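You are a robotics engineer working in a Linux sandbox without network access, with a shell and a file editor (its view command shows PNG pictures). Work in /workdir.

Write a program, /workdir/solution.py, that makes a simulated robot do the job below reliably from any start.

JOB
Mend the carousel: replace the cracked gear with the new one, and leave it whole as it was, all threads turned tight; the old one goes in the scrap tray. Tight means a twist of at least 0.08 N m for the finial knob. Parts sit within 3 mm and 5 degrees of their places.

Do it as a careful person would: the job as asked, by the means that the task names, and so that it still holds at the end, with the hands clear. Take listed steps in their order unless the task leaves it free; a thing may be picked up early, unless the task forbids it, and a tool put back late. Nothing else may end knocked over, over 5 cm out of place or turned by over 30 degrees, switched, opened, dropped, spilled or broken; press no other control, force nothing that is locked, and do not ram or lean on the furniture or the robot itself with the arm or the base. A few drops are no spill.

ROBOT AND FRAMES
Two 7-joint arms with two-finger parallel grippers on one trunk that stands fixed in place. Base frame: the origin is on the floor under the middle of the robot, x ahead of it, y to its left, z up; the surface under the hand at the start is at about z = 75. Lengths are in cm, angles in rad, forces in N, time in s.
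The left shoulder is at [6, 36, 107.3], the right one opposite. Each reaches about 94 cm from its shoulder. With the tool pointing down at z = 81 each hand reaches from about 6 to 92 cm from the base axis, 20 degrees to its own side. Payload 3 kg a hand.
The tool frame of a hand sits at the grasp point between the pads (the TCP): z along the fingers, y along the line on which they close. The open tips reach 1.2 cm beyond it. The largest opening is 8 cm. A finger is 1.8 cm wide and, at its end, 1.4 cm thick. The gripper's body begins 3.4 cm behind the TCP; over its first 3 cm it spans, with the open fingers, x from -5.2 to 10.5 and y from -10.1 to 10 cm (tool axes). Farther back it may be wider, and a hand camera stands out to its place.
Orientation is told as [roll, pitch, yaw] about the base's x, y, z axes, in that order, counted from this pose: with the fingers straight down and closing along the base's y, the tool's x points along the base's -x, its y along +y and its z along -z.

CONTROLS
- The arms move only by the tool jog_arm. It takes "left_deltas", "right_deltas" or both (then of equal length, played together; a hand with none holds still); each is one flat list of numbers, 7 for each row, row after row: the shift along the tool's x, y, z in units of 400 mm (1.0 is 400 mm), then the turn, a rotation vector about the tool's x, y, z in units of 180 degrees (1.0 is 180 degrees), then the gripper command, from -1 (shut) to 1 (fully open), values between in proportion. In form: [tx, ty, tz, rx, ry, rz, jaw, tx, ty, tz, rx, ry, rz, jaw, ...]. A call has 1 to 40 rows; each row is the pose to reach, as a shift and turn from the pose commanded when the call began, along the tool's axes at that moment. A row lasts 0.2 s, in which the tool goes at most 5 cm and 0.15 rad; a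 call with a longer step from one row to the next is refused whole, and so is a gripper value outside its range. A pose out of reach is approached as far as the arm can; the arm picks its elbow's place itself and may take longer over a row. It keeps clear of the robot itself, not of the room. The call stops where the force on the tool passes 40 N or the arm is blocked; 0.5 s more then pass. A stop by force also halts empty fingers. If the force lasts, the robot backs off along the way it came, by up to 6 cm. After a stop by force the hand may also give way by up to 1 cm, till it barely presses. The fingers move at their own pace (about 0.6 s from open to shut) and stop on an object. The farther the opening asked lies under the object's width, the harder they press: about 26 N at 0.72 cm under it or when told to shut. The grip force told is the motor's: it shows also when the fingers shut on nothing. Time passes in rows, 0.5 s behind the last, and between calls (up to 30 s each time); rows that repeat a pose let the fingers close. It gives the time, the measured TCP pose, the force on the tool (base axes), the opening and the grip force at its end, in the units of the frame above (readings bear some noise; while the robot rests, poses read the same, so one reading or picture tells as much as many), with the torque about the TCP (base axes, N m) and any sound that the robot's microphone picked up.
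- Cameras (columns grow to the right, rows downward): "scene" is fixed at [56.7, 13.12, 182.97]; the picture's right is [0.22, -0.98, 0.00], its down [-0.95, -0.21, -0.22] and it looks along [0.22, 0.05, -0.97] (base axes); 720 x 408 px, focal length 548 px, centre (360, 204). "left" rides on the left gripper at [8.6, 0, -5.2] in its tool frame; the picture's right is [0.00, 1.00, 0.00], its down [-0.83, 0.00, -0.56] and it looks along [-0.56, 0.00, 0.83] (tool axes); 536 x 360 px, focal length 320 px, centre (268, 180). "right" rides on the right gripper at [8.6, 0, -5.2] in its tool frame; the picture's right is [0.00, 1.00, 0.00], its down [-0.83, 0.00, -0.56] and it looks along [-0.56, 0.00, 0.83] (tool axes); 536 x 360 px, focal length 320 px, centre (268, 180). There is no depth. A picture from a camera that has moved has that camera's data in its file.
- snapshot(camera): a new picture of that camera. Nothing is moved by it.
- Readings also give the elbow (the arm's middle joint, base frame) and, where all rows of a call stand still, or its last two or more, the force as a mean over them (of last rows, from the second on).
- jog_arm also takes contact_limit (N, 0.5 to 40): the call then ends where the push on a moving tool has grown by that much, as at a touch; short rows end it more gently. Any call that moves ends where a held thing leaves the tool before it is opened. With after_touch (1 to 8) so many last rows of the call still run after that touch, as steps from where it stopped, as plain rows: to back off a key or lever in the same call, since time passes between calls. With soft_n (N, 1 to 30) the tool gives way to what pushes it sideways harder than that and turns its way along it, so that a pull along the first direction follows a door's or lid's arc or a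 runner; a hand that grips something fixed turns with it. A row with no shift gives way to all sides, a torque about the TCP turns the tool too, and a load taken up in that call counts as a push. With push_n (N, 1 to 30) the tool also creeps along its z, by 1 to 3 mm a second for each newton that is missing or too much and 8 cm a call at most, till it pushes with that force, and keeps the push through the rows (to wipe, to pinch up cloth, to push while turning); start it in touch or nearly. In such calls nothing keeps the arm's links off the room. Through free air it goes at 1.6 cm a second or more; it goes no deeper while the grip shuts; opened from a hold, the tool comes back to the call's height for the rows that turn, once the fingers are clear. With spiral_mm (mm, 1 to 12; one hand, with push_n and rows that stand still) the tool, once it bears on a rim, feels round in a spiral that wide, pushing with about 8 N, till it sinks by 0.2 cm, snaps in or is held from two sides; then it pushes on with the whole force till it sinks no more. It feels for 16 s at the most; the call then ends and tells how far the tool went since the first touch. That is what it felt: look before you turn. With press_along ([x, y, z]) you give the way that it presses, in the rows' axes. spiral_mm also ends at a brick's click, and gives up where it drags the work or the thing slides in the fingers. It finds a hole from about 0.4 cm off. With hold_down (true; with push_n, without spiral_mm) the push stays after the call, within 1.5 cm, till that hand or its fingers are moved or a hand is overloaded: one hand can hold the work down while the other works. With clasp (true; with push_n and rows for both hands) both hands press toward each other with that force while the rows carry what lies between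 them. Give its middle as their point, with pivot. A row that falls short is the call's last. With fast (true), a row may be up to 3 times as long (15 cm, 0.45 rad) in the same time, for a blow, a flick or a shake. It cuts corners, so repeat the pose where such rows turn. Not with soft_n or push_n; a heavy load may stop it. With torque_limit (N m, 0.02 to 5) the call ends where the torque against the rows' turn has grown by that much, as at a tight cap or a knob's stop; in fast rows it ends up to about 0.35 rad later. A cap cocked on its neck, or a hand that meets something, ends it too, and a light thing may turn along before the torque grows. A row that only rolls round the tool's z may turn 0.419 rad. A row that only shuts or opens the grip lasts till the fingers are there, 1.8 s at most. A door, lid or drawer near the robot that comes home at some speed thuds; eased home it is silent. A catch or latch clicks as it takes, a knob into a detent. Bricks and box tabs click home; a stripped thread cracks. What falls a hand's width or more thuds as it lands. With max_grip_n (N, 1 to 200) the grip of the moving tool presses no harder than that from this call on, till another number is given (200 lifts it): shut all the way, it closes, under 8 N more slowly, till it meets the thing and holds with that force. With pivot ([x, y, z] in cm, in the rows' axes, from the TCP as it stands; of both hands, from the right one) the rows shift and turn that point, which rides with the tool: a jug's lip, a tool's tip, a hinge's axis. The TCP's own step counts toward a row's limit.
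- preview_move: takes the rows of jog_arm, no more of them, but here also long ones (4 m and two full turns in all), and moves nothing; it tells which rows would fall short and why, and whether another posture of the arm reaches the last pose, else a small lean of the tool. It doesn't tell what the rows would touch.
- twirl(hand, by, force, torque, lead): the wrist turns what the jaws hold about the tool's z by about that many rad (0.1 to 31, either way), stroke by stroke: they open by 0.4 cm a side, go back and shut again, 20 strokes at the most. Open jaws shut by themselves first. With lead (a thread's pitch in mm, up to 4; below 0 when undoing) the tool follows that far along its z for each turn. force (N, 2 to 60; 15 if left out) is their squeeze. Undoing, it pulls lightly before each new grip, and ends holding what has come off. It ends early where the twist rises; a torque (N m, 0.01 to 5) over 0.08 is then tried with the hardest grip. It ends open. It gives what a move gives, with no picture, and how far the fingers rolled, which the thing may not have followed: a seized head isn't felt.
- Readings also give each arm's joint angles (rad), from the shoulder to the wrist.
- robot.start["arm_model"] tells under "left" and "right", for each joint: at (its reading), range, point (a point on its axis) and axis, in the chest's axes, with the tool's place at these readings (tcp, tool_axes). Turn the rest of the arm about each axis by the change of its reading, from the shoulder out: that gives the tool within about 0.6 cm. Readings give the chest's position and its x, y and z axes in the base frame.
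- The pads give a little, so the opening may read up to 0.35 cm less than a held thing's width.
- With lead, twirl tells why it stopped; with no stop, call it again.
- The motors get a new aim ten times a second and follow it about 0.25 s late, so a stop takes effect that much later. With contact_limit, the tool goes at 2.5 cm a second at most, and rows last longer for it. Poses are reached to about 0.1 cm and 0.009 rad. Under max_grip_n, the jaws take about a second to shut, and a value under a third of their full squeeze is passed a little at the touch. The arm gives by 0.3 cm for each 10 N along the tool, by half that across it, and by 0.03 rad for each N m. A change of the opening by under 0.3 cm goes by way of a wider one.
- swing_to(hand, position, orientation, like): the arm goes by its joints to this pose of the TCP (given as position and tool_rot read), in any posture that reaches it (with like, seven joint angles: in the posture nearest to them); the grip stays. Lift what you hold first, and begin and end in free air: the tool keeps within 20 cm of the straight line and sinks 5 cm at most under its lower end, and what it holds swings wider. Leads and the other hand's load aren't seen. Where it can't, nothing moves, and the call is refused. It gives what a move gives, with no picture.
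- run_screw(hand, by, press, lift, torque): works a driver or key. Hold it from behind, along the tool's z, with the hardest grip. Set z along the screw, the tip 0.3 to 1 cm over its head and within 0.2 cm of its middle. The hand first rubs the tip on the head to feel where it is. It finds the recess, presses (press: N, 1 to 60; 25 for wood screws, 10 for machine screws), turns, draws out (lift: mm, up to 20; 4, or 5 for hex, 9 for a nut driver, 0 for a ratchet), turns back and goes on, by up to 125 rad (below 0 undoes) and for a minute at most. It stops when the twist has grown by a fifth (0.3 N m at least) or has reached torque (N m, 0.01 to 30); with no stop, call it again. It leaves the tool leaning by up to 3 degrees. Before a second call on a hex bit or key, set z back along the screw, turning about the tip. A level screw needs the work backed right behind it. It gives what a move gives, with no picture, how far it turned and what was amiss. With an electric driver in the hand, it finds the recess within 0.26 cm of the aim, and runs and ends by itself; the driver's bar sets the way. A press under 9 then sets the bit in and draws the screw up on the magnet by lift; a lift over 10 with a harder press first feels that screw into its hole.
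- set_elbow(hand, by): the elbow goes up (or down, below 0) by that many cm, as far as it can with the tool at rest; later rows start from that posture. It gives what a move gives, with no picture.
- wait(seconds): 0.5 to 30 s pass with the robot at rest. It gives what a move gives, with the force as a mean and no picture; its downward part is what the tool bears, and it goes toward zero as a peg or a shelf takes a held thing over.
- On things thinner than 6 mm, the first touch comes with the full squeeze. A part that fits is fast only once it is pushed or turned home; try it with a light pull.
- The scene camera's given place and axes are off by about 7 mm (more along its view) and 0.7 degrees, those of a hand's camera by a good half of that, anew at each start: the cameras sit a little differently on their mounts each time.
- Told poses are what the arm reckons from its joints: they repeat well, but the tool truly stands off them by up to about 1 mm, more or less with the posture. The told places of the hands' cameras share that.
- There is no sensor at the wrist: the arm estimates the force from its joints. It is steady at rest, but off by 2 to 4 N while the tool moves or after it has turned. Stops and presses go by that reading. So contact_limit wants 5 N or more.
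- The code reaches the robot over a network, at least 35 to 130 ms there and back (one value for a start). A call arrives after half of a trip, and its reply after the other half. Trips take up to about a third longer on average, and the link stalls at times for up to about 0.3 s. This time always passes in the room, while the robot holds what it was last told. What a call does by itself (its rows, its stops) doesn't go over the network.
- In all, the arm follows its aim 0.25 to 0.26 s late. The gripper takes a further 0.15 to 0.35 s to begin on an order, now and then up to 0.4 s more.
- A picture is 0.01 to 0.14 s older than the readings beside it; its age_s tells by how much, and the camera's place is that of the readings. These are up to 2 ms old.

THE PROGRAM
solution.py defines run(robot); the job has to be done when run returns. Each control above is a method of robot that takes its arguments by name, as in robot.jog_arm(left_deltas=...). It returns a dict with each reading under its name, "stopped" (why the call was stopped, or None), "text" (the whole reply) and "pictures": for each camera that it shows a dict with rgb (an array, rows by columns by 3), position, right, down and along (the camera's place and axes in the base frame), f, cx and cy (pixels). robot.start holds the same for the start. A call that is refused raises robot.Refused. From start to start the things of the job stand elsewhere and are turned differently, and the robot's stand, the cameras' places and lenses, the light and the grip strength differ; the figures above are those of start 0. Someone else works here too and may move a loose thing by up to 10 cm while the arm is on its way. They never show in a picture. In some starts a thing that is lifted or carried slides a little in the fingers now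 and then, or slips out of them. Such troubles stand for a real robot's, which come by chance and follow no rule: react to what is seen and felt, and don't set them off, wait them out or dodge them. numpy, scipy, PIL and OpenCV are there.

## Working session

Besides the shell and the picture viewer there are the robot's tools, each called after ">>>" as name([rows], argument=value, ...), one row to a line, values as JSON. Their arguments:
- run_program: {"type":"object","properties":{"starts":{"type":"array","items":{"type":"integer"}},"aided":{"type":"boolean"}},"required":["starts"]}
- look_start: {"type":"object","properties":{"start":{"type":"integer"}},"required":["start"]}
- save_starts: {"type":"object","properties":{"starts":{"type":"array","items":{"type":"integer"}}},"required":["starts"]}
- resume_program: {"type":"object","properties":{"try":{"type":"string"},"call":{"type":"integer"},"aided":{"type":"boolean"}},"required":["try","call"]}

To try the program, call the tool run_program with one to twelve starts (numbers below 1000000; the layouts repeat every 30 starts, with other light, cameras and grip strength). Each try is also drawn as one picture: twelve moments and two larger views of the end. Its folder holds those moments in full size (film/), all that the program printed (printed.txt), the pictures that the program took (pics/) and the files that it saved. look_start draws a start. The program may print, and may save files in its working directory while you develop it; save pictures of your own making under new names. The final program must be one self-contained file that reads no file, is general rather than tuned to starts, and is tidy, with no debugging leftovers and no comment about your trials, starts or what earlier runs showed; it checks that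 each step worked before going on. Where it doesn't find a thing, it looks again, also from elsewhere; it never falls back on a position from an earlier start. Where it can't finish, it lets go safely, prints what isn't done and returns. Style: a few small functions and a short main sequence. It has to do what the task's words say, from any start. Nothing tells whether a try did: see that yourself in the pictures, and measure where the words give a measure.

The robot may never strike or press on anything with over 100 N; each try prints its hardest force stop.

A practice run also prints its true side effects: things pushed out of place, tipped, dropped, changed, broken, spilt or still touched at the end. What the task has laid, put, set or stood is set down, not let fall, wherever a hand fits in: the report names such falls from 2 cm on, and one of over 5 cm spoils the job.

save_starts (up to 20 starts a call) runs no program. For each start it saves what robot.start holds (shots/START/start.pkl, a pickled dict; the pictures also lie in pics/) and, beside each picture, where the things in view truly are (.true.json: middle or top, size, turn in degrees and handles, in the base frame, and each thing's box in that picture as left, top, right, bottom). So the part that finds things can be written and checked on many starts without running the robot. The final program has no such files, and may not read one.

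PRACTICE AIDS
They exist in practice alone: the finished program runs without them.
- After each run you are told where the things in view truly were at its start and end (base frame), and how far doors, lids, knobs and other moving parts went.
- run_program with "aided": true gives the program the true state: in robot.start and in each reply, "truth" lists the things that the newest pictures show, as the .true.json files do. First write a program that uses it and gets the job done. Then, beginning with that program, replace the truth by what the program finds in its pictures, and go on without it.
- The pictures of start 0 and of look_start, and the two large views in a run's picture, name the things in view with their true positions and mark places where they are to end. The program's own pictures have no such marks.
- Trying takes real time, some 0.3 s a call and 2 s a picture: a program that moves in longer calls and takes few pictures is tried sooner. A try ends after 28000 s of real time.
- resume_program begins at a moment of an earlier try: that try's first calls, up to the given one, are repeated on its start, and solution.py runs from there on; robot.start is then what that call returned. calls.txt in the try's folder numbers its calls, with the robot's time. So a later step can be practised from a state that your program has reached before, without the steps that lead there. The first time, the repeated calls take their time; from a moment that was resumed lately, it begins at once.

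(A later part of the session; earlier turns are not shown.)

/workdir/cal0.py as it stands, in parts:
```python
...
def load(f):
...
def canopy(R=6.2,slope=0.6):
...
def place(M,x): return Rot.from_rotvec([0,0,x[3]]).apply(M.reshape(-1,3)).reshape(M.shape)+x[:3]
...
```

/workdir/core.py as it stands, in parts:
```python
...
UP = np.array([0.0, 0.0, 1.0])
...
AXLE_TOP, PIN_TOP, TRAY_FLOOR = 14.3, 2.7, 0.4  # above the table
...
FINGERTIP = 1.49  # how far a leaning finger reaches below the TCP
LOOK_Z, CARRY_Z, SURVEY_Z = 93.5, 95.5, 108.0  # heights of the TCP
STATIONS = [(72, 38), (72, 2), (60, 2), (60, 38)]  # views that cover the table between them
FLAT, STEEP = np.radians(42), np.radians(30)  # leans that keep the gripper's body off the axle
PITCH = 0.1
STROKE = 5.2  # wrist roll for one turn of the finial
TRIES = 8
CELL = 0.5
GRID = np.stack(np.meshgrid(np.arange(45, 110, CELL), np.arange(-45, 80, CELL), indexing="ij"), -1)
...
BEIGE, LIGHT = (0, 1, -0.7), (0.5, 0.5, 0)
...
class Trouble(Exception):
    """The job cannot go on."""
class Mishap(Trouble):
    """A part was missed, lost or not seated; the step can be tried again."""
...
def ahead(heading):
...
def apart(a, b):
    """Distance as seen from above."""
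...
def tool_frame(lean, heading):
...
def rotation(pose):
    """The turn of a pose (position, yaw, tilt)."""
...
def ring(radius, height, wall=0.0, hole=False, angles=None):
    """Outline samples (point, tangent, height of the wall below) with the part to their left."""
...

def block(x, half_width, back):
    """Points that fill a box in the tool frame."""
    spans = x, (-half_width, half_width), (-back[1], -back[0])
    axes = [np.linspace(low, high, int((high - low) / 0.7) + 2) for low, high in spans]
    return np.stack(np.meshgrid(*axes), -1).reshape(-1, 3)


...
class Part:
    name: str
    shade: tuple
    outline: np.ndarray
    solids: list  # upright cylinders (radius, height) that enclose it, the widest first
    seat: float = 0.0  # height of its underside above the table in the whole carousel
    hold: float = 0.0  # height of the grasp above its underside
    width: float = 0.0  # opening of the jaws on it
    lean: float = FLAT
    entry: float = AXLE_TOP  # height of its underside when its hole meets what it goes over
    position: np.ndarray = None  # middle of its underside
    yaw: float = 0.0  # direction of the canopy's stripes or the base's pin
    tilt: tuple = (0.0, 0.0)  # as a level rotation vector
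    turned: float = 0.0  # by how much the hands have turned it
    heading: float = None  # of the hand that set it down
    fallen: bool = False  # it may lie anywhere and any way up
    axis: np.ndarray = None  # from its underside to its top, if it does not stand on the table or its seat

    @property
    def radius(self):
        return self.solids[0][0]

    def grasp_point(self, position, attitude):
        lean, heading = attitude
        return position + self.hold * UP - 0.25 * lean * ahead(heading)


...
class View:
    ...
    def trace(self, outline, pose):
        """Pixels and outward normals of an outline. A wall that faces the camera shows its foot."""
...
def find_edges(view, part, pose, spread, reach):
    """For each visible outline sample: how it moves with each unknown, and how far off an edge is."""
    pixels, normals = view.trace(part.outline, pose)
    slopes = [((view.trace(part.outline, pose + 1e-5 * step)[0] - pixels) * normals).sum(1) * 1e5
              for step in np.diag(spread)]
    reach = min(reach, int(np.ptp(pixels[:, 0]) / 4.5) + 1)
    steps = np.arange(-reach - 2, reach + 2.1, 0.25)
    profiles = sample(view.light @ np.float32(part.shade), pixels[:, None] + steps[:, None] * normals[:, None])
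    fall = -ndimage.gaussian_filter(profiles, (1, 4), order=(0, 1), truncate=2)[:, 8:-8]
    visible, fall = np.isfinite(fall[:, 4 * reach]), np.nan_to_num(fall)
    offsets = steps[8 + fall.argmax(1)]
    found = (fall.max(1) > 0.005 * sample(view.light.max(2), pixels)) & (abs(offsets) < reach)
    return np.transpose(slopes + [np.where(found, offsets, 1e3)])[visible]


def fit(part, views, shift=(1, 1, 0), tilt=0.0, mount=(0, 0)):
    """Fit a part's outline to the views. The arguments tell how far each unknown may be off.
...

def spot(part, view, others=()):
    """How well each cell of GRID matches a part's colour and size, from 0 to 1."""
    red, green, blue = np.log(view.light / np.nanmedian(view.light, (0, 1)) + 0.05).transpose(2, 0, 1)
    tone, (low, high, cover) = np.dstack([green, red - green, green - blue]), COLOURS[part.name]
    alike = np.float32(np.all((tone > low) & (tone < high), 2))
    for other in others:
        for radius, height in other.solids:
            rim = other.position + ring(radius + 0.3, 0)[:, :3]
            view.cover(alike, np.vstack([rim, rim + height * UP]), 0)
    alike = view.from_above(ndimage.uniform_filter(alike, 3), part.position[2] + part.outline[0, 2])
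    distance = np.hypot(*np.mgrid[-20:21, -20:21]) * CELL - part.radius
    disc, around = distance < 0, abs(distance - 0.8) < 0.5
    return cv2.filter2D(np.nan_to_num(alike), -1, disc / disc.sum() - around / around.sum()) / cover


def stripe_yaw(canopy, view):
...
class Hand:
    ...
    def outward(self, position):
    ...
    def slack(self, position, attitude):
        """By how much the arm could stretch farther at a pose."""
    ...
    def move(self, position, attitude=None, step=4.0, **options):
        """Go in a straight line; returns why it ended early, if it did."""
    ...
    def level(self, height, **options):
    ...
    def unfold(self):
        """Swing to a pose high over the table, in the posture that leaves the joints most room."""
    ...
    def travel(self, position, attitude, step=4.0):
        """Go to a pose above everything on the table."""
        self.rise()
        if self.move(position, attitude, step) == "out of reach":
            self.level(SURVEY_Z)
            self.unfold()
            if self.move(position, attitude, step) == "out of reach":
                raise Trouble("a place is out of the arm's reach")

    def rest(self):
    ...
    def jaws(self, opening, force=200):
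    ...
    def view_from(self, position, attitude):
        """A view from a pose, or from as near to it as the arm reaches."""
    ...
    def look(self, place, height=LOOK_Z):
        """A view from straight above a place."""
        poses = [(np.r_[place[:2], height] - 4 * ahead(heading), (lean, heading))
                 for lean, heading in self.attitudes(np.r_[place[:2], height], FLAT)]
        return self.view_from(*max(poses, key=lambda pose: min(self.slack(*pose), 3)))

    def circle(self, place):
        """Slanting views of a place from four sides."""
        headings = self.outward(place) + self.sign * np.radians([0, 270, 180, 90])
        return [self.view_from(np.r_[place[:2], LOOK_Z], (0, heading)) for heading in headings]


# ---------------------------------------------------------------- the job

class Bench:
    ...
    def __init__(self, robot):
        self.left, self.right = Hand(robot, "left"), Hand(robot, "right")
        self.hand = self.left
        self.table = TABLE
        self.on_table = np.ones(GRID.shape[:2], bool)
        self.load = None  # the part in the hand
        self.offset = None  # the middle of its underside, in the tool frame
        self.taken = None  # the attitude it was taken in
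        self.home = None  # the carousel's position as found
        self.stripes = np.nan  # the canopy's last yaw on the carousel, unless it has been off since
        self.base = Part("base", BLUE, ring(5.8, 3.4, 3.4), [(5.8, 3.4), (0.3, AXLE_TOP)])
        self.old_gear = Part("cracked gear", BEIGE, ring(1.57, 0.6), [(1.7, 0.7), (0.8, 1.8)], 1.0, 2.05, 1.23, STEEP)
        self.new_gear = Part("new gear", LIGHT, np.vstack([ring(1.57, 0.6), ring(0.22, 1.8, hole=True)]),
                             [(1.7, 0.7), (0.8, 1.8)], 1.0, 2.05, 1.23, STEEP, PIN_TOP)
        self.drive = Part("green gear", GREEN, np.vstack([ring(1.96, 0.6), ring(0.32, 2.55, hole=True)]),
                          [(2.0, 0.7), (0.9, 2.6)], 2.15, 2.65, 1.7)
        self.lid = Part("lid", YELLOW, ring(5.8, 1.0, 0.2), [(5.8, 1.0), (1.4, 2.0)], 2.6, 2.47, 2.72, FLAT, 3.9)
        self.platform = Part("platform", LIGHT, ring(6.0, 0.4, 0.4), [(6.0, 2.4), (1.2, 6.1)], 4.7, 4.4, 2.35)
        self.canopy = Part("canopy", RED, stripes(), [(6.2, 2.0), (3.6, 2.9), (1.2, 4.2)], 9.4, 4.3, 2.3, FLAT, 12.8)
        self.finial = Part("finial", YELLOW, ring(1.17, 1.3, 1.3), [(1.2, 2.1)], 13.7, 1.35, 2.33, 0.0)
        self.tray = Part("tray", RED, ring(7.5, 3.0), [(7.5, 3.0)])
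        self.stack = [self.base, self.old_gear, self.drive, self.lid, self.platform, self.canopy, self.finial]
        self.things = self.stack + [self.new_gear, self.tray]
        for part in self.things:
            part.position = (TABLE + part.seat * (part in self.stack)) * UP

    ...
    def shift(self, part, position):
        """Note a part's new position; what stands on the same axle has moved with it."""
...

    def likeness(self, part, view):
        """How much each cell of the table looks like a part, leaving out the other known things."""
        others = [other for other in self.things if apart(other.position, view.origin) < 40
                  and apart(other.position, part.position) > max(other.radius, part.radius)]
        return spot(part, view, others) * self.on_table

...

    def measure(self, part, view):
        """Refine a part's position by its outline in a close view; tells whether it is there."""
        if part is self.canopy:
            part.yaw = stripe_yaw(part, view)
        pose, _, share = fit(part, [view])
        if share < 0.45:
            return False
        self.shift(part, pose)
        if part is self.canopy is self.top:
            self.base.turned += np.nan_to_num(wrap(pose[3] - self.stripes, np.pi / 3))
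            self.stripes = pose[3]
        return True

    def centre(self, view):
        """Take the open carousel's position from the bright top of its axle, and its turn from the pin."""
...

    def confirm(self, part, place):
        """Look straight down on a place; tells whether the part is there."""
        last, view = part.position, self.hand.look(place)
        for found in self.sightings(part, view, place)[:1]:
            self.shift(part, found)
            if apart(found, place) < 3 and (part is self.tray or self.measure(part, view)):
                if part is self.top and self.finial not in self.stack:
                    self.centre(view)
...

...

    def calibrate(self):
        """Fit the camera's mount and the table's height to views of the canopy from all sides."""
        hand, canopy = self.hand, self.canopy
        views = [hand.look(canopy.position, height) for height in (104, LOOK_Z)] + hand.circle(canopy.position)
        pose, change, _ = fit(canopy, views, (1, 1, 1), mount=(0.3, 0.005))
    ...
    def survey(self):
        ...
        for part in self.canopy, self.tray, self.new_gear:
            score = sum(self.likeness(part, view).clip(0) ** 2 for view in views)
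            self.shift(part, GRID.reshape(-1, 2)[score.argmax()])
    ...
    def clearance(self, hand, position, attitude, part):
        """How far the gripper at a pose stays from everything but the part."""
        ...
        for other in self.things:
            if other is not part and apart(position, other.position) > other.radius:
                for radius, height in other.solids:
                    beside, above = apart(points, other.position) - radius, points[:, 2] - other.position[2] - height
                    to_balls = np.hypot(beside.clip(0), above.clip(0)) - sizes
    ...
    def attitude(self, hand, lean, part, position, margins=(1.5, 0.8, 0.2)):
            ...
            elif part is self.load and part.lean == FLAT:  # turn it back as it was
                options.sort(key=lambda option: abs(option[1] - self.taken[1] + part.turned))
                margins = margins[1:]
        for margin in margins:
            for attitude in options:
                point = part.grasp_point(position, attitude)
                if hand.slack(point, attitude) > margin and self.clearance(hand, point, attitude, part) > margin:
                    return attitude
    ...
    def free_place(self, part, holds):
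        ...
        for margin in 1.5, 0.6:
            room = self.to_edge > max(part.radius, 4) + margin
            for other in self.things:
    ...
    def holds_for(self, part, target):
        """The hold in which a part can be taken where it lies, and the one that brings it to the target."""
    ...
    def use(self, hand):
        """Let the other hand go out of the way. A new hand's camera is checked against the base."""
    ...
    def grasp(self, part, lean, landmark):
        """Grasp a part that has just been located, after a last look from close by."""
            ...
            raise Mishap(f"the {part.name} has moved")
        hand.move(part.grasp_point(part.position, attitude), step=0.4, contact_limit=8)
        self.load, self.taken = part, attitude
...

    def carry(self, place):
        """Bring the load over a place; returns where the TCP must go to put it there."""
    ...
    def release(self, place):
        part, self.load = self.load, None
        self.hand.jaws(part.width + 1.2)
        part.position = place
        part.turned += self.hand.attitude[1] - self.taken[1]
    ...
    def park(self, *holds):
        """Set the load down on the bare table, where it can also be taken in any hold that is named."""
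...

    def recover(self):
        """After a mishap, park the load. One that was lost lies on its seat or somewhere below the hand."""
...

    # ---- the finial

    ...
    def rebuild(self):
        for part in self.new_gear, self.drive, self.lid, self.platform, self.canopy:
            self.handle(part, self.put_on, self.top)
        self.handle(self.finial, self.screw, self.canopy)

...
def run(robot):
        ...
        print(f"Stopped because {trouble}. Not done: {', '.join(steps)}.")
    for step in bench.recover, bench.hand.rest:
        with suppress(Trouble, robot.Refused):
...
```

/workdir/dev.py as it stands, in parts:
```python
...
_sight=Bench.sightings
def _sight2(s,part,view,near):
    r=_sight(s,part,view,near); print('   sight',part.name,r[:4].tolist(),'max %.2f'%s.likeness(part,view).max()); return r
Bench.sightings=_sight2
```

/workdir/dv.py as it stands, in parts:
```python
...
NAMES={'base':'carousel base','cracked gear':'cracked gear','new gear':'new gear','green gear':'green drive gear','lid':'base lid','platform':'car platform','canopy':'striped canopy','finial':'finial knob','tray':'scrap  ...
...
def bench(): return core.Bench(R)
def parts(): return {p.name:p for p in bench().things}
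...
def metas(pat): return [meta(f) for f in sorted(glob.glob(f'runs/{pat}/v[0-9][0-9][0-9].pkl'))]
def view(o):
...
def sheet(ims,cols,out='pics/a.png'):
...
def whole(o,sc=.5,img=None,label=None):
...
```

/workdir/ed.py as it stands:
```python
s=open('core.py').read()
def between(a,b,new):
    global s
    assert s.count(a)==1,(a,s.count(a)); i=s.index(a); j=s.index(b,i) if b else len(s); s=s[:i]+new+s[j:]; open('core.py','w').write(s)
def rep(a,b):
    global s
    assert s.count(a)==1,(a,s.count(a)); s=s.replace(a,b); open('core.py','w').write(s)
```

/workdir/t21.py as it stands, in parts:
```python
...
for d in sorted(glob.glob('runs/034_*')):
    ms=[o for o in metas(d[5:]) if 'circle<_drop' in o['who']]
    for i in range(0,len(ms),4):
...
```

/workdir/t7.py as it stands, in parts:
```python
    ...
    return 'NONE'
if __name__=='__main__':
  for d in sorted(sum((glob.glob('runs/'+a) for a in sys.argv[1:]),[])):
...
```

View /workdir/pics/a.png

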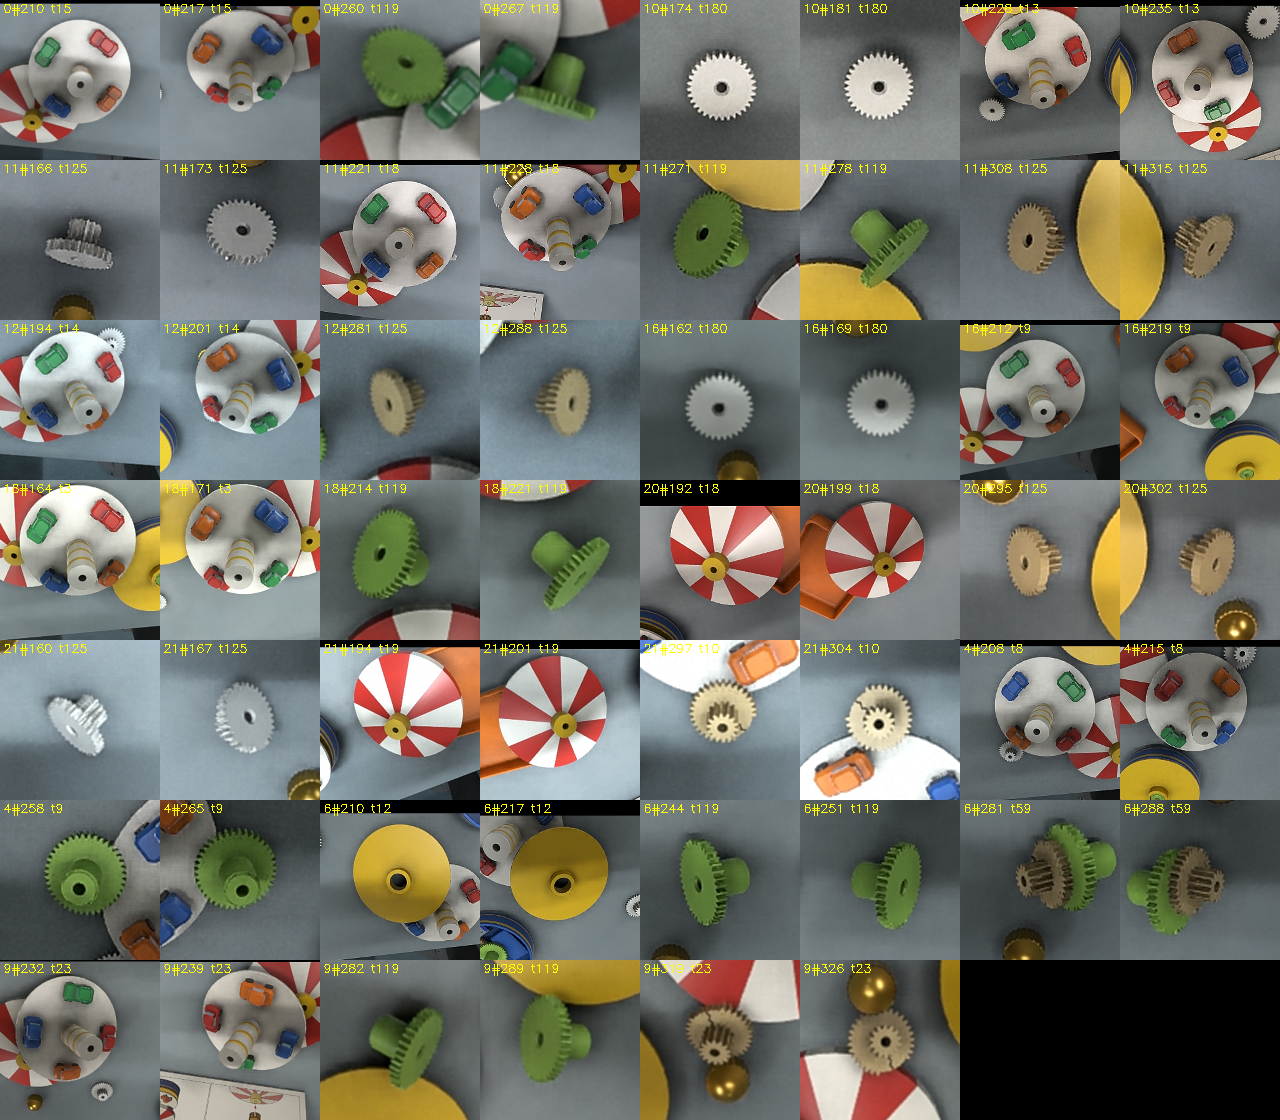

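```bash
cd /workdir && cat > t22.py <<'E'
from dv import *
import time
def groups(pat,key='circle<_drop'):
    for d in sorted(glob.glob('runs/'+pat)):
        ms=[o for o in metas(d[5:]) if key in o['who']]
        for i in range(0,len(ms)-3,4):
            o=ms[i]; t=next((m['truth'][NAMES[o['part']]] for m in ms[i:i+4] if NAMES[o['part']] in m['truth']),None)
            if t and t['centre'][2]>70: yield ms[i:i+4],o['part'],t
def guises(part):
    yield 'up',part.outline,UP,[(0,0,0)]+[(0,*(0.4*ahead(a)[:2])) for a in np.arange(4)*np.pi/2]
    if part.radius<3:
        yield 'down',np.vstack([ring(part.outline[0,0],0,part.outline[0,2]),ring(0.27,0,hole=True)]),-UP,[(0,0,0)]+[(0,*(1.0*ahead(a)[:2])) for a in np.arange(8)*np.pi/4]
if __name__=='__main__':
  rng=np.random.default_rng(0)
  for ms,name,t in groups(sys.argv[1]):
    if len(sys.argv)>2 and not re.search(sys.argv[2],name): continue
    vs=[view(o) for o in ms]; p=parts()[name]; c=np.array(t['centre'])+np.r_[rng.normal(0,.25,2),0]; t0=time.time()
    p.position=np.r_[c[:2],ms[0]['table']+1]
    if name=='canopy': p.yaw=stripe_yaw(p,vs[0])
    res=[]
    for g,outline,axis,starts in guises(p):
        best=[]
        for s in starts:
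            q=replace(p,outline=outline,yaw=p.yaw+s[0],tilt=s[1:],position=np.r_[c[:2],ms[0]['table']+(1 if g=='up' else 1.8)])
            pose,_,sh=fit(q,vs,(1,1,1),0.3); ax=rotation(pose).apply(axis)
            best.append((sh,np.degrees(np.arccos(ax[2])),np.degrees(np.arctan2(ax[1],ax[0])),pose[2],pose[:3]+ax*t['size'][2]/2-t['centre']))
        best.sort(key=lambda b:-b[0]); b=best[0]
        res.append('%s %.2f t%3.0f h%4.0f e%s n%d'%(g,b[0],b[1],b[2],b[4].round(1),sum(x[0]>b[0]-.03 for x in best)))
    print(ms[0]['tag'][4:],name[:7],'t%d'%t['tilt'],'|',' | '.join(res),'%.0fs'%(time.time()-t0))
E
(python t22.py '034_*' 'gear' > /tmp/a.txt &  python t22.py '034_*' 'fin|lid|can|plat' > /tmp/b.txt; wait); cat /tmp/a.txt /tmp/b.txt | tr -s ' ' | sort -k2,2
```

```text
20#192 canopy t18 | up 0.97 t 17 h 80 e[-0. 0. -0.1] n5 1s
21#194 canopy t19 | up 0.97 t 19 h 85 e[-0. -0.2 -0.1] n5 1s
0#297 cracked t0 | up 1.00 t 0 h -42 e[ 0.1 0.1 -0. ] n4 | down 0.76 t164 h 102 e[ 0. 0.3 -0.9] n5 4s
10#315 cracked t0 | up 1.00 t 1 h 92 e[-0.1 -0. 0. ] n3 | down 0.79 t163 h 12 e[ 0.1 0. -0.8] n3 4s
11#308 cracked t125 | up 0.96 t 42 h 96 e[-0. 0.6 0.7] n1 | down 0.98 t124 h -85 e[ 0.1 -0.1 0.1] n1 4s
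12#281 cracked t125 | up 0.96 t 55 h 110 e[-0.3 0.9 0.6] n1 | down 0.92 t123 h -69 e[ 0. -0.1 0. ] n3 4s
16#299 cracked t0 | up 1.00 t 0 h 85 e[-0. 0. -0.] n4 | down 0.78 t164 h 14 e[ 0.1 0.1 -1. ] n5 5s
18#251 cracked t0 | up 0.91 t 2 h 21 e[-0.1 0. -0. ] n3 | down 0.72 t160 h-134 e[-0.2 -0.1 -0.9] n3 4s
20#295 cracked t125 | up 0.86 t 45 h 89 e[-0.1 0.9 0.5] n1 | down 0.51 t169 h 65 e[ 0. 0.3 -1.4] n2 4s
21#297 cracked t10 | up 0.99 t 10 h 175 e[ 0.1 -0.1 -0.2] n3 | down 0.77 t155 h 5 e[ 0.4 -0.1 -1.1] n3 5s
4#295 cracked t0 | up 0.99 t 1 h 51 e[-0.1 -0. -0.1] n3 | down 0.76 t164 h-147 e[-0.2 -0.1 -1.1] n1 5s
6#281 cracked t59 | up 0.63 t 50 h -32 e[-0. -0.3 -0.7] n3 | down 0.75 t108 h -85 e[ 0.3 -0.9 -0.4] n1 5s
9#319 cracked t23 | up 0.94 t 18 h 166 e[0. 0.1 0. ] n4 | down 0.81 t148 h -28 e[ 0.4 -0.1 -0.8] n3 4s
0#110 finial t0 | up 0.82 t 19 h 68 e[0.1 0.1 0.3] n1 | down 0.65 t132 h 84 e[ 0.2 0.3 -0.3] n3 5s
10#110 finial t0 | up 0.80 t 17 h 10 e[ 0.1 -0. 0.5] n2 | down 0.67 t119 h -36 e[ 0.3 -0.3 -0.3] n3 5s
11#116 finial t0 | up 0.82 t 14 h 16 e[ 0. -0.1 0.3] n3 | down 0.75 t134 h 54 e[ 0.1 0. -0.3] n1 4s
12#110 finial t0 | up 0.78 t 16 h 14 e[ 0.2 -0.1 0.3] n1 | down 0.65 t129 h 3 e[ 0.4 -0.1 -0.4] n3 4s
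16#110 finial t0 | up 0.79 t 12 h 77 e[-0.1 0. 0.3] n1 | down 0.68 t134 h 75 e[-0.1 0.2 -0.3] n3 4s
18#110 finial t0 | up 0.84 t 9 h 123 e[-0. 0.1 0.1] n4 | down 0.70 t121 h -45 e[ 0.2 -0.2 -0.6] n1 4s
20#110 finial t0 | up 0.80 t 7 h 45 e[-0. 0.1 0.1] n3 | down 0.66 t173 h-144 e[-0.1 0. -0.6] n3 4s
21#110 finial t0 | up 0.84 t 11 h 48 e[ 0. -0.1 0.2] n3 | down 0.74 t168 h-111 e[-0. -0.2 -0.6] n1 4s
4#124 finial t0 | up 0.85 t 12 h 3 e[ 0. -0. 0.1] n2 | down 0.72 t161 h -60 e[ 0.1 -0.2 -0.6] n1 4s
5#110 finial t0 | up 0.84 t 13 h 57 e[-0. 0. 0.2] n1 | down 0.71 t157 h -16 e[ 0.2 -0.1 -0.5] n1 4s
6#110 finial t0 | up 0.81 t 7 h 160 e[0.1 0.1 0.2] n4 | down 0.69 t164 h -92 e[ 0.1 -0.1 -0.5] n1 5s
9#110 finial t0 | up 0.79 t 9 h 63 e[0. 0.1 0.3] n3 | down 0.66 t164 h-126 e[-0.1 -0. -0.3] n1 5s
0#260 green g t119 | up 0.52 t 22 h 1 e[0.8 0. 0.1] n1 | down 0.52 t147 h 154 e[ 0. 0.3 -1.4] n2 5s
10#278 green g t0 | up 1.00 t 0 h -23 e[-0. -0. 0.2] n4 | down 0.80 t169 h -47 e[ 0.1 -0.1 -1.7] n4 4s
11#271 green g t119 | up 0.50 t 11 h -70 e[-0.2 0.3 0.7] n2 | down 0.50 t110 h-162 e[-1.4 0.1 -0.6] n2 4s
12#244 green g t0 | up 1.00 t 0 h-128 e[ 0.1 -0.1 0. ] n4 | down 0.77 t174 h 5 e[ 0.2 -0.1 -1.9] n7 4s
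16#262 green g t0 | up 0.97 t 0 h 123 e[-0. 0.1 0. ] n4 | down 0.80 t169 h -55 e[ 0.1 -0.1 -1.8] n1 4s
18#214 green g t119 | up 0.51 t 22 h 66 e[0.3 0.6 0.1] n2 | down 0.50 t149 h-121 e[-0.1 -0. -1.3] n1 5s
20#258 green g t0 | up 0.95 t 1 h 172 e[-0.1 0. -0.1] n3 | down 0.75 t161 h-158 e[-0.3 -0.1 -2.1] n2 4s
21#260 green g t0 | up 0.88 t 1 h 137 e[ 0.1 -0.1 -0.1] n3 | down 0.62 t162 h -74 e[ 0.2 -0.5 -1.8] n3 4s
4#258 green g t9 | up 1.00 t 9 h 63 e[-0. -0.1 -0.1] n3 | down 0.82 t162 h-104 e[-0.2 -0.5 -1.9] n1 5s
6#244 green g t119 | up 0.60 t 24 h 94 e[0. 0.7 0.1] n1 | down 0.55 t125 h-139 e[-0.7 -0.3 -1.5] n1 5s
9#282 green g t119 | up 0.51 t 23 h -96 e[ 0. -0.6 0.1] n1 | down 0.55 t140 h 51 e[ 0.4 0.2 -1.4] n1 4s
6#210 lid t12 | up 1.00 t 13 h 56 e[ 0.1 0.1 -0.1] n5 2s
0#160 new gea t0 | up 0.99 t 0 h-161 e[ 0.1 0. -0. ] n5 | down 0.77 t166 h 26 e[ 0.2 0.1 -1. ] n9 4s
10#174 new gea t180 | up 0.73 t 5 h 127 e[-0.1 -0. 1.5] n5 | down 0.99 t176 h 150 e[-0.1 -0.1 0.3] n8 4s
11#166 new gea t125 | up 0.73 t 42 h 171 e[-0.8 -0. 0.6] n1 | down 0.96 t124 h -9 e[-0.1 -0.1 0.2] n4 4s
12#144 new gea t0 | up 1.00 t 0 h 170 e[ 0.2 -0. -0. ] n4 | down 0.78 t168 h 3 e[ 0.2 -0. -1. ] n6 4s
16#162 new gea t180 | up 0.77 t 1 h-179 e[-0.1 0. 1.3] n5 | down 0.99 t172 h-145 e[-0.1 -0. 0.2] n9 4s
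21#160 new gea t125 | up 0.70 t 43 h 130 e[-0.5 0.3 0.6] n2 | down 0.98 t124 h -51 e[ 0.1 -0.2 0.1] n3 4s
4#158 new gea t0 | up 1.00 t 1 h -71 e[-0. -0. -0.] n5 | down 0.79 t168 h 148 e[-0.1 0. -1. ] n5 5s
6#144 new gea t0 | up 1.00 t 0 h 116 e[0.1 0. 0. ] n2 | down 0.81 t168 h 134 e[ 0. 0.1 -1. ] n4 5s
9#182 new gea t0 | up 0.99 t 0 h 141 e[0. 0.1 0. ] n4 | down 0.79 t169 h 138 e[-0. 0.2 -1. ] n7 4s
0#210 platfor t15 | up 0.90 t 16 h 6 e[0.2 0.1 0. ] n2 2s
10#228 platfor t13 | up 0.98 t 15 h-166 e[-0.1 -0.1 0.1] n3 1s
11#221 platfor t18 | up 0.96 t 18 h 27 e[ 0. -0.1 0.1] n2 1s
12#194 platfor t14 | up 0.90 t 15 h -74 e[ 0.2 -0.1 0. ] n1 1s
16#212 platfor t9 | up 0.98 t 9 h -68 e[-0.1 0.1 0.1] n5 1s
18#164 platfor t3 | up 0.51 t 21 h 24 e[ 0.6 0.4 -1.9] n3 1s
4#208 platfor t8 | up 0.95 t 8 h 59 e[-0.1 -0. -0.1] n5 1s
9#232 platfor t23 | up 0.90 t 23 h -67 e[0.1 0.1 0.1] n1 2s
```

```bash
cd /workdir && cat > t23.py <<'E'
from dv import *
for d in sorted(glob.glob('runs/'+sys.argv[1])):
    out={}
    for o in metas(d[5:]):
        if 'look<_drop' not in o['who']: continue
        name=o['part']; t=o['truth'].get(NAMES[name])
        if not t or t['centre'][2]<70 or (t['tilt']==0 and t['foot_top_z'][0]==75): continue
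        p=parts()[name]; p.position=np.r_[t['centre'][:2],o['table']]; s=spot(p,view(o)); near=apart(GRID,p.position)<3
        k=(s*near).argmax(); far=(s*~near*(s==ndimage.maximum_filter(s,13))*(apart(GRID,p.position)<20)).max()
        out.setdefault((name,t['tilt']),[]).append('%.2f e%.1f far %.2f'%(s.ravel()[k],apart(GRID.reshape(-1,2)[k],p.position),far))
    for k,v in out.items(): print(k,d[14:],' | '.join(v))
E
python t23.py '034_*' | sort
```

```text
('canopy', 18) 20 0.83 e0.9 far 0.31 | 0.91 e0.9 far 0.32
('canopy', 19) 21 0.68 e1.0 far 0.35 | 0.78 e1.0 far 0.35
('cracked gear', 10) 21 1.14 e0.2 far 0.65 | 1.21 e0.2 far 0.01
('cracked gear', 125) 11 0.91 e0.6 far 1.08 | 0.72 e1.0 far 1.18
('cracked gear', 125) 12 0.81 e0.6 far 0.39 | 0.76 e0.6 far 0.04
('cracked gear', 125) 20 1.13 e0.4 far 0.31 | 0.84 e0.4 far 0.34
('cracked gear', 23) 9 0.91 e0.4 far 0.15 | 0.73 e0.4 far 0.15
('cracked gear', 59) 6 0.55 e0.4 far 0.10 | 0.28 e0.4 far 0.07
('green gear', 0) 20 1.10 e0.3 far 0.00 | 1.11 e0.3 far 0.00
('green gear', 0) 21 1.09 e0.1 far 0.10 | 1.07 e0.1 far 0.20
('green gear', 119) 0 0.77 e0.6 far 0.00 | 0.81 e0.3 far 0.00
('green gear', 119) 11 0.97 e0.5 far 0.52 | 0.99 e0.5 far 0.26
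('green gear', 119) 18 1.02 e0.2 far 0.53 | 0.98 e0.6 far 0.54
('green gear', 119) 6 0.96 e0.3 far 0.00 | 0.93 e0.3 far 0.00
('green gear', 119) 9 1.03 e0.4 far 0.00 | 1.02 e0.4 far 0.00
('green gear', 9) 4 1.16 e0.2 far 0.00 | 1.17 e0.2 far 0.55
('lid', 12) 6 0.97 e0.3 far 0.01 | 0.98 e0.3 far 0.01
('new gear', 125) 11 0.99 e1.0 far 0.72 | 1.09 e0.5 far 0.76
('new gear', 125) 21 0.58 e0.5 far 0.85 | 0.83 e0.3 far 0.72
('new gear', 180) 10 1.36 e0.3 far 0.66 | 1.33 e0.3 far 0.52
('new gear', 180) 16 1.30 e0.2 far 0.75 | 1.31 e0.2 far 0.80
('platform', 13) 10 0.79 e0.7 far 0.35 | 0.72 e1.1 far 0.37
('platform', 14) 12 0.56 e2.2 far 0.40 | 0.59 e2.2 far 0.43
('platform', 15) 0 0.60 e0.6 far 0.54 | 0.58 e2.2 far 0.18
('platform', 18) 11 0.55 e1.3 far 0.71 | 0.52 e1.3 far 0.59
('platform', 23) 9 0.65 e1.7 far 0.52 | 0.60 e2.1 far 0.69
('platform', 3) 18 0.61 e1.8 far 0.36 | 0.59 e1.8 far 0.40
('platform', 8) 4 0.67 e0.4 far 0.40 | 0.72 e0.4 far 0.26
('platform', 9) 16 0.83 e0.8 far 0.31 | 0.81 e0.8 far 0.30
```

```bash
cd /workdir && cat t7.py; cat > t21.py <<'E'
from dv import *
ms={o['n']:o for o in metas('034_start20')}
ks=sorted(ms); ims=[whole(ms[k],.8) for k in (ks[0],141,147)]
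sheet(ims,3)
E
python t21.py
```

```text
# offline planning check
from dv import *
import time
def setup(d):
    ms=metas(d[5:])[:4]; vs=[view(o) for o in ms]; b=bench()
    T={}
    for o in ms: T.update(o['truth'])
    c=np.array(T['carousel base']['centre'][:2])
    for p in b.stack: p.position=np.r_[c,75+p.seat]
    b.base.yaw=np.radians(T['carousel base']['yaw']-45); b.old_gear.position=b.seat(b.old_gear)
    b.new_gear.position=np.r_[T['new gear']['centre'][:2],75]; b.tray.position=np.r_[T['scrap tray']['centre'][:2],75]
    b.map_table(vs)
    return b
def A(b,h,p,pos):
    for m in (1.5,.8,.3):
        a=b.attitude(h,p.lean,p,pos,[m])
        if a: return f"{np.degrees(a[1]-h.outward(pos)):.0f}"+('' if m==1.5 else f'/{m}')
    return 'NONE'
if __name__=='__main__':
  for d in sorted(sum((glob.glob('runs/'+a) for a in sys.argv[1:]),[])):
    b=setup(d); out=[]; t0=time.time(); L,Rr=b.left,b.right
    try:
        for p in b.finial,b.canopy,b.platform,b.lid,b.drive:
            a=A(b,L,p,p.position); b.stack.remove(p); p.position=b.free_place(p,[(L,p.lean)]); out.append(f"{p.name[:3]} {a}>{p.position[0]:.0f},{p.position[1]:.0f}@{A(b,L,p,p.position)}")
        g=b.old_gear; out.append(f"old {A(b,L,g,g.position)} tray {A(b,L,g,b.tray.position)} R{A(b,Rr,g,b.tray.position)} new {A(b,L,b.new_gear,b.new_gear.position)} R{A(b,Rr,b.new_gear,b.new_gear.position)}")
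        out.append(f"relay {b.free_place(g,[(L,g.lean),(Rr,g.lean)])[:2]}")
    except Trouble as e: out.append(str(e))
    print(d[5:].replace('start',''),' '.join(out),'%.0fs'%(time.time()-t0))
```

View /workdir/pics/a.png

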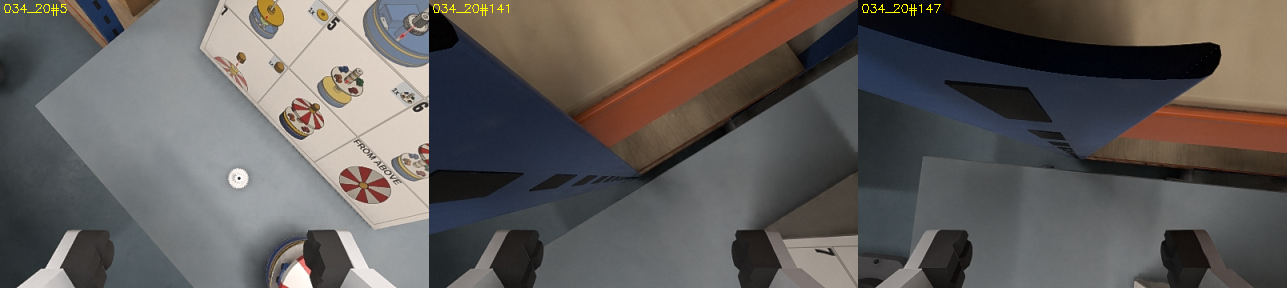

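```bash
cd /workdir && cat > e2.py <<'E'
from ed import *
rep('''FLAT, STEEP = np.radians(42), np.radians(30)  # leans that keep the gripper's body off the axle
''','''FLAT, STEEP = np.radians(42), np.radians(30)  # leans that keep the gripper's body off the axle
BACKWARD = np.radians(-25)  # the least lean that keeps the camera off the table
''')
rep("TRIES = 8\n","TRIES = 10\n")
rep('''def block(x''','''def lying_finial():
    """Outline samples of the finial on its side, with its top towards x."""
    foot = [[0, y, z, 0, -1, 0, 2 * z] for y, z, _ in 1.17 * ahead(np.linspace(0.5, 2.64, 24))]
    walls = [[x, -1.17 * way, 0, way, 0, 0, 0] for way in (1, -1) for x in np.linspace(0.1, 1.2, 20)]
    return np.vstack([foot, walls, ring(1.05, 0, angles=np.linspace(-1.1, 1.1, 32)) + 1.05 * np.eye(7)[0]])


def block(x''')
rep('''    slopes = [((view.trace(part.outline, pose + 1e-5 * step)[0] - pixels) * normals).sum(1) * 1e5
              for step in np.diag(spread)]
''','''    moved = [view.trace(part.outline, pose + 1e-5 * step)[0] if step.any() else pixels for step in np.diag(spread)]
    slopes = list(((moved - pixels) * normals).sum(2) * 1e5)
''')
rep('''def spot(part''','''def posture(part, views):
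    """How a fallen part lies near its position: the share of its outline on edges, its position and its axis."""
    floor, height = part.position[2], part.solids[-1][1]
    ways = [(part.outline, UP, 0.3)]  # the outline from above, the part's axis in it, a likely tilt
    if part.radius < 3:
        radius, _, wall = part.outline[0, :3]
        ways += [(np.vstack([ring(radius, 0, wall), ring(0.27, 0, hole=True)]), -UP, tilt) for tilt in (0.1, 1.0)]
    if part.name == "finial":
        ways[-1] = lying_finial(), ahead(0), 0.0
    pose, _, share = fit(part, views)
    found = [(share + 0.1, pose[:3], UP)]
    highest, random = max(height + 0.5, 0.75 * part.radius), np.random.default_rng(0)
    for outline, axis, tilt in ways:
        for sixths in range(24):
            pose = np.r_[part.position, part.yaw + sixths * np.pi / 3, tilt * ahead(sixths * np.pi / 12)[:2]]
            pose[:2] += random.normal(0, 0.1 * part.radius, 2) - 0.4 * height * rotation(pose).apply(axis)[:2]
            pose[2] += random.uniform(1 - abs(max(axis[2], 0)), highest - 0.5)
            trial = replace(part, outline=outline, position=pose[:3], yaw=pose[3], tilt=pose[4:])
            pose, _, share = fit(trial, views, (1, 1, 1), tilt=0.3)
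            if -0.4 < pose[2] - floor < highest:
                found.append((share, pose[:3], rotation(pose).apply(axis)))
    return max(found, key=lambda result: result[0])


def spot(part''')
rep('''        if self.move(position, attitude, step) == "out of reach":
            self.level(SURVEY_Z)
            self.unfold()
            if self.move(position, attitude, step) == "out of reach":
                raise Trouble("a place is out of the arm's reach")
''','''        stopped = self.move(position, attitude, step)
        if stopped == "out of reach":
            self.level(SURVEY_Z)
            self.unfold()
            stopped = self.move(position, attitude, step)
        if stopped:
            raise Trouble(f"the arm did not get to its place ({stopped})")
''')
between("    def circle(self, place):","# ---------------------------------------------------------------- the job","")
rep('''min(self.slack(*pose), 3)))

''','''min(self.slack(*pose), 3)))


''')
rep("+ hand.circle(canopy.position)","+ self.circle(canopy)")
rep('''        self.on_table = np.ones(GRID.shape[:2], bool)
''','''        self.on_table = np.ones(GRID.shape[:2], bool)
        self.to_edge = self.to_clutter = np.ones(GRID.shape[:2])
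''')
rep('''        self.old_gear = Part("cracked gear", BEIGE, ring(1.57, 0.6), [(1.7, 0.7), (0.8, 1.8)], 1.0, 2.05, 1.23, STEEP)
        self.new_gear = Part("new gear", LIGHT, np.vstack([ring(1.57, 0.6), ring(0.22, 1.8, hole=True)]),
                             [(1.7, 0.7), (0.8, 1.8)], 1.0, 2.05, 1.23, STEEP, PIN_TOP)
''','''        self.new_gear = Part("new gear", LIGHT, np.vstack([ring(1.57, 0.6), ring(0.22, 1.8, hole=True)]),
                             [(1.7, 0.7), (0.8, 1.8)], 1.0, 2.05, 1.23, STEEP, PIN_TOP)
        self.old_gear = replace(self.new_gear, name="cracked gear", shade=BEIGE)
''')
rep('''    fallen: bool = False  # it may lie anywhere and any way up
    axis: np.ndarray = None  # from its underside to its top, if it does not stand on the table or its seat
''','''    fallen: bool = False  # it is not known to stand on the table or on its seat
    axis: np.ndarray = None  # of a fallen part, from its underside to its top
''')
between("    def likeness(self","    def measure(self",'''    def likeness(self, part, view, known):
        """How much each cell of the table looks like a part, leaving out the other known things."""
        others = [other for other in known if apart(other.position, view.origin) < 40
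                  and apart(other.position, part.position) > max(other.radius, part.radius)]
        return spot(part, view, others) * self.on_table

    def sightings(self, part, view, near, known):
        """Places in a view that look like a part, the nearest first."""
        score = self.likeness(part, view, known) - 1e-3 * apart(GRID, near)
        places = GRID[(score > 0.45) & (score == ndimage.maximum_filter(score, 13))]
        return places[np.argsort(apart(places, near))]

    def circle(self, part):
        """Slanting views of a part from four sides, as far as there is room."""
        hand, above = self.hand, np.r_[part.position[:2], LOOK_Z]
        attitudes = [(0, hand.outward(above) + hand.sign * turn) for turn in np.radians([0, 270, 180, 90])]
        return [hand.view_from(above, attitude) for attitude in attitudes
                if self.clearance(hand, above, attitude, part) > 0] or [hand.view()]

    def examine(self, part):
        """Find out how a fallen part lies; tells whether it is there."""
        views, seat = self.circle(part), self.seat(part)
        floor = seat[2] if apart(part.position, seat) < 1 else self.table
        trial = replace(part, position=np.r_[part.position[:2], floor])
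        share, position, axis = posture(replace(trial, yaw=stripe_yaw(trial, views[0])), views)
        if share < 0.7:
            return False
        seated = apart(position, seat) < 0.6 and axis[2] > 0.9
        part.position, part.axis, part.fallen = position, axis, not seated and position[2] != floor
        if seated:
            part.position = seat if part is self.finial else position
            self.stack.append(part)
        return True

''')
between("    def confirm(self","    def calibrate(self",'''    def confirm(self, part, place, known):
        """Look straight down on a place; tells whether the part is there."""
        last, view = part.position, self.hand.look(place)
        for found in self.sightings(part, view, place, known)[:1]:
            self.shift(part, found)
            if apart(found, place) > 3:
                break
            if self.examine(part) if part.fallen else part is self.tray or self.measure(part, view):
                if part is self.top and self.finial not in self.stack:
                    self.centre(view)
                return True
        self.shift(part, last)
        return False

    def locate(self, part):
        """Look for a part where it was, then all over the table; for a fallen one also on other things."""
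        if self.confirm(part, part.position, self.things):
            return
        for known in [self.things, []] if part.fallen else [self.things]:
            for station in [part.position] + [s for s in STATIONS if self.hand is self.left or s[1] < 20]:
                places = self.sightings(part, self.hand.look(station, SURVEY_Z), part.position, known)
                if any(self.confirm(part, place, known) for place in places[:3]):
                    return
        raise Mishap(f"the {part.name} cannot be found")

''')
rep("self.likeness(part, view).clip(0)","self.likeness(part, view, self.things).clip(0)")
rep('''            if other is not part and apart(position, other.position) > other.radius:
                for radius, height in other.solids:
                    beside''','''            for radius, height in other.solids:
                if other is not part and apart(position, other.position) > radius + 1:
                    beside''')
rep('''                options.sort(key=lambda option: abs(option[1] - self.taken[1] + part.turned))
                margins = margins[1:]
''','''                options.sort(key=lambda option: abs(option[1] - self.taken[1] + part.turned))
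                margins = margins[1:]
        elif part is not self.load and part.lean == FLAT and part.heading is not None:
            options.sort(key=lambda option: abs(option[1] - part.heading))
            margins = margins[1:]
''')
rep("room = self.to_edge > max(part.radius, 4) + margin","room = self.to_edge > 6 + margin")
between("        hand.move(part.grasp_point(part.position, attitude), step=0.4","    def carry(self",'''        self.close_on(part, part.grasp_point(part.position, attitude), part.width)
        self.offset = hand.frame.inv().apply(part.position - hand.position) * [1, 0, 1]

    def close_on(self, part, point, width):
        hand = self.hand
        hand.move(point, step=0.4, contact_limit=8)
        self.load, self.taken = part, hand.wanted
        hand.jaws(0)
        if abs(hand.gap - width) > 0.25 or hand.position[2] > point[2] + 0.3:
            self.load = None
            hand.jaws(width + 1.5)
            raise Mishap(f"the {part.name} is badly held")

    def stand_up(self, part):
        """Take a part that lies askew, turn it as far upright as the table allows and park it."""
        hand, options = self.hand, []
        by_rim = part.axis[2] < 0.4 and part is not self.finial
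        hold, width = (0.3, 2 * part.outline[0, 0] - 0.2) if by_rim else (part.hold, part.width)
        point = part.position + hold * part.axis
        point[2] = max(point[2], self.table + FINGERTIP + 0.1)
        for heading in hand.outward(point) + hand.sign * np.radians(np.arange(-30, 300, 10)):
            along, across, up = Rotation.from_rotvec(-heading * UP).apply(part.axis)
            for lean in np.linspace(BACKWARD, FLAT, 6):
                attitude, upright = (lean, heading), lean + np.arctan2(along, up)
                room = min(1, hand.slack(point, attitude), self.clearance(hand, point, attitude, part))
                if abs(across) < 0.2 and room > 0:
                    end = np.clip(upright, BACKWARD, FLAT)
                    options.append((abs(upright - end) + abs(across) - 0.3 * room - 0.1 * end, attitude, upright, end))
        if not options:
            raise Trouble(f"the hand does not reach the fallen {part.name}")
        _, attitude, upright, end = min(options)
        hand.opening = width + 1.5
        hand.travel(np.r_[point[:2], LOOK_Z], attitude)
        self.close_on(part, point, width)
        depth = max(FINGERTIP, hold * np.cos(upright - end) + part.radius * abs(np.sin(upright - end))) - 0.2
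        self.taken, self.offset = (end, attitude[1]), tool_frame(end, 0).inv().apply(-depth * UP)
        hand.level(CARRY_Z + 2, step=1.5)
        hand.move(hand.aim[0], self.taken)
        self.park((hand, part.lean))

''')
rep("        self.hand.jaws(part.width + 1.2)\n","        self.hand.jaws(self.hand.gap + 1.2)\n")
between("    def recover(self):","    # ---- the finial",'''    def lose(self, part, place):
        """Note that a part lies somewhere near a place, any way up."""
        self.stack = [other for other in self.stack if other is not part]
        self.load, part.fallen, part.position = None, True, np.r_[place[:2], self.table]

    def let_go(self):
        """Park the load, unless it was lost."""
        if self.hand.opening == 0:
            self.park()
        elif self.load:
            self.hand.jaws(self.load.width + 1.5)
            self.lose(self.load, self.hand.position)

    def recover(self, part):
        """Find a fallen part, and stand it up if need be."""
        if not self.examine(part):
            self.locate(part)
        if part.fallen:
            self.stand_up(part)

    def take(self, part, target):
        """Find a target and a part, and take the part; tells whether it can go to the target as it is held."""
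        landmark = self.canopy if part is self.finial and part in self.stack else part
        if target:
            self.locate(self.top if target is self.base else target)
        self.locate(landmark)
        (hand, lean), needed = self.holds_for(part, target)
        if hand is self.hand:
            self.grasp(part, lean, landmark)
            if (hand, lean) == needed:
                return True
            self.park(needed)
            hand = needed[0]
        self.use(hand)
        return False

    def handle(self, part, action, target=None):
        """Take a part and do an action with it; begin anew after a mishap."""
        mishaps = 0
        for _ in range(TRIES):
            try:
                self.let_go()
                if part.fallen:
                    self.recover(part)
                elif self.take(part, target):
                    return action()
            except Mishap as mishap:
                print(f"Trying again: {mishap}.")
                mishaps += 1
                if mishaps > 1 and not self.load:
                    self.lose(part, part.position)
        raise Trouble(f"the {part.name} could not be handled")

''')
rep("self.handle(part, self.put_on, self.top)","self.handle(part, self.put_on, self.base)")
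rep("self.handle(self.finial, self.screw, self.canopy)","self.handle(self.finial, self.screw, self.base)")
rep("for step in bench.recover, bench.hand.rest:","for step in bench.let_go, bench.hand.rest:")
rep("TRIES = 10\n","TRIES = 16\n")
E
python e2.py && sed -i 's/def _sight2(s,part,view,near):/def _sight2(s,part,view,near,known):/; s/r=_sight(s,part,view,near);/r=_sight(s,part,view,near,known);/; s/s.likeness(part,view).max/s.likeness(part,view,known).max/' dev.py && cat > t22.py <<'E'
from dv import *
import time
def groups(pat,key):
    for d in sorted(glob.glob('runs/'+pat)):
        ms=[o for o in metas(d[5:]) if re.search(key,o['who'])]; gs=[]
        for o in ms:
            if gs and o['n']-gs[-1][-1]['n']<6 and len(gs[-1])<4: gs[-1].append(o)
            else: gs.append([o])
        for g in gs:
            o=g[0]; t=next((m['truth'][NAMES[o['part']]] for m in g if NAMES[o['part']] in m['truth']),None)
            if t and t['centre'][2]>70: yield g,o['part'],t
if __name__=='__main__':
  rng=np.random.default_rng(0)
  for ms,name,t in groups(sys.argv[1],'circle<(_drop|examine)'):
    if len(sys.argv)>2 and not re.search(sys.argv[2],name): continue
    vs=[view(o) for o in ms]; p=parts()[name]; c=np.array(t['centre'])+np.r_[rng.normal(0,.15*p.radius,2),0]; t0=time.time()
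    p.position=np.r_[c[:2],ms[0]['table']]; p.yaw=stripe_yaw(p,vs[0])
    sh,pos,ax=posture(p,vs); tilt=np.degrees(np.arccos(ax[2])); e=pos+ax*t['size'][2]/2-t['centre']
    print(ms[0]['tag'][4:],name[:7],'t%d'%t['tilt'],'%.2f t%.0f e%.1f'%(sh,tilt,np.linalg.norm(e)),'STAND' if pos[2]==p.position[2] else '','BAD' if abs(tilt-t['tilt'])>10 or np.linalg.norm(e)>.45 else '','%.0fs'%(time.time()-t0),flush=True)
E
export OMP_NUM_THREADS=1; (python t22.py '034_*' 'green|crack' > /tmp/a.txt &  python t22.py '034_*' 'new|fin|lid|can|plat' > /tmp/b.txt; wait); cat /tmp/a.txt /tmp/b.txt | tr -s ' ' | sort -k2,2 | paste - - 
```

```text
Still running in the background as job /tmp/bash_jobs.1000/987c36a75f57 (pid 7806).
```

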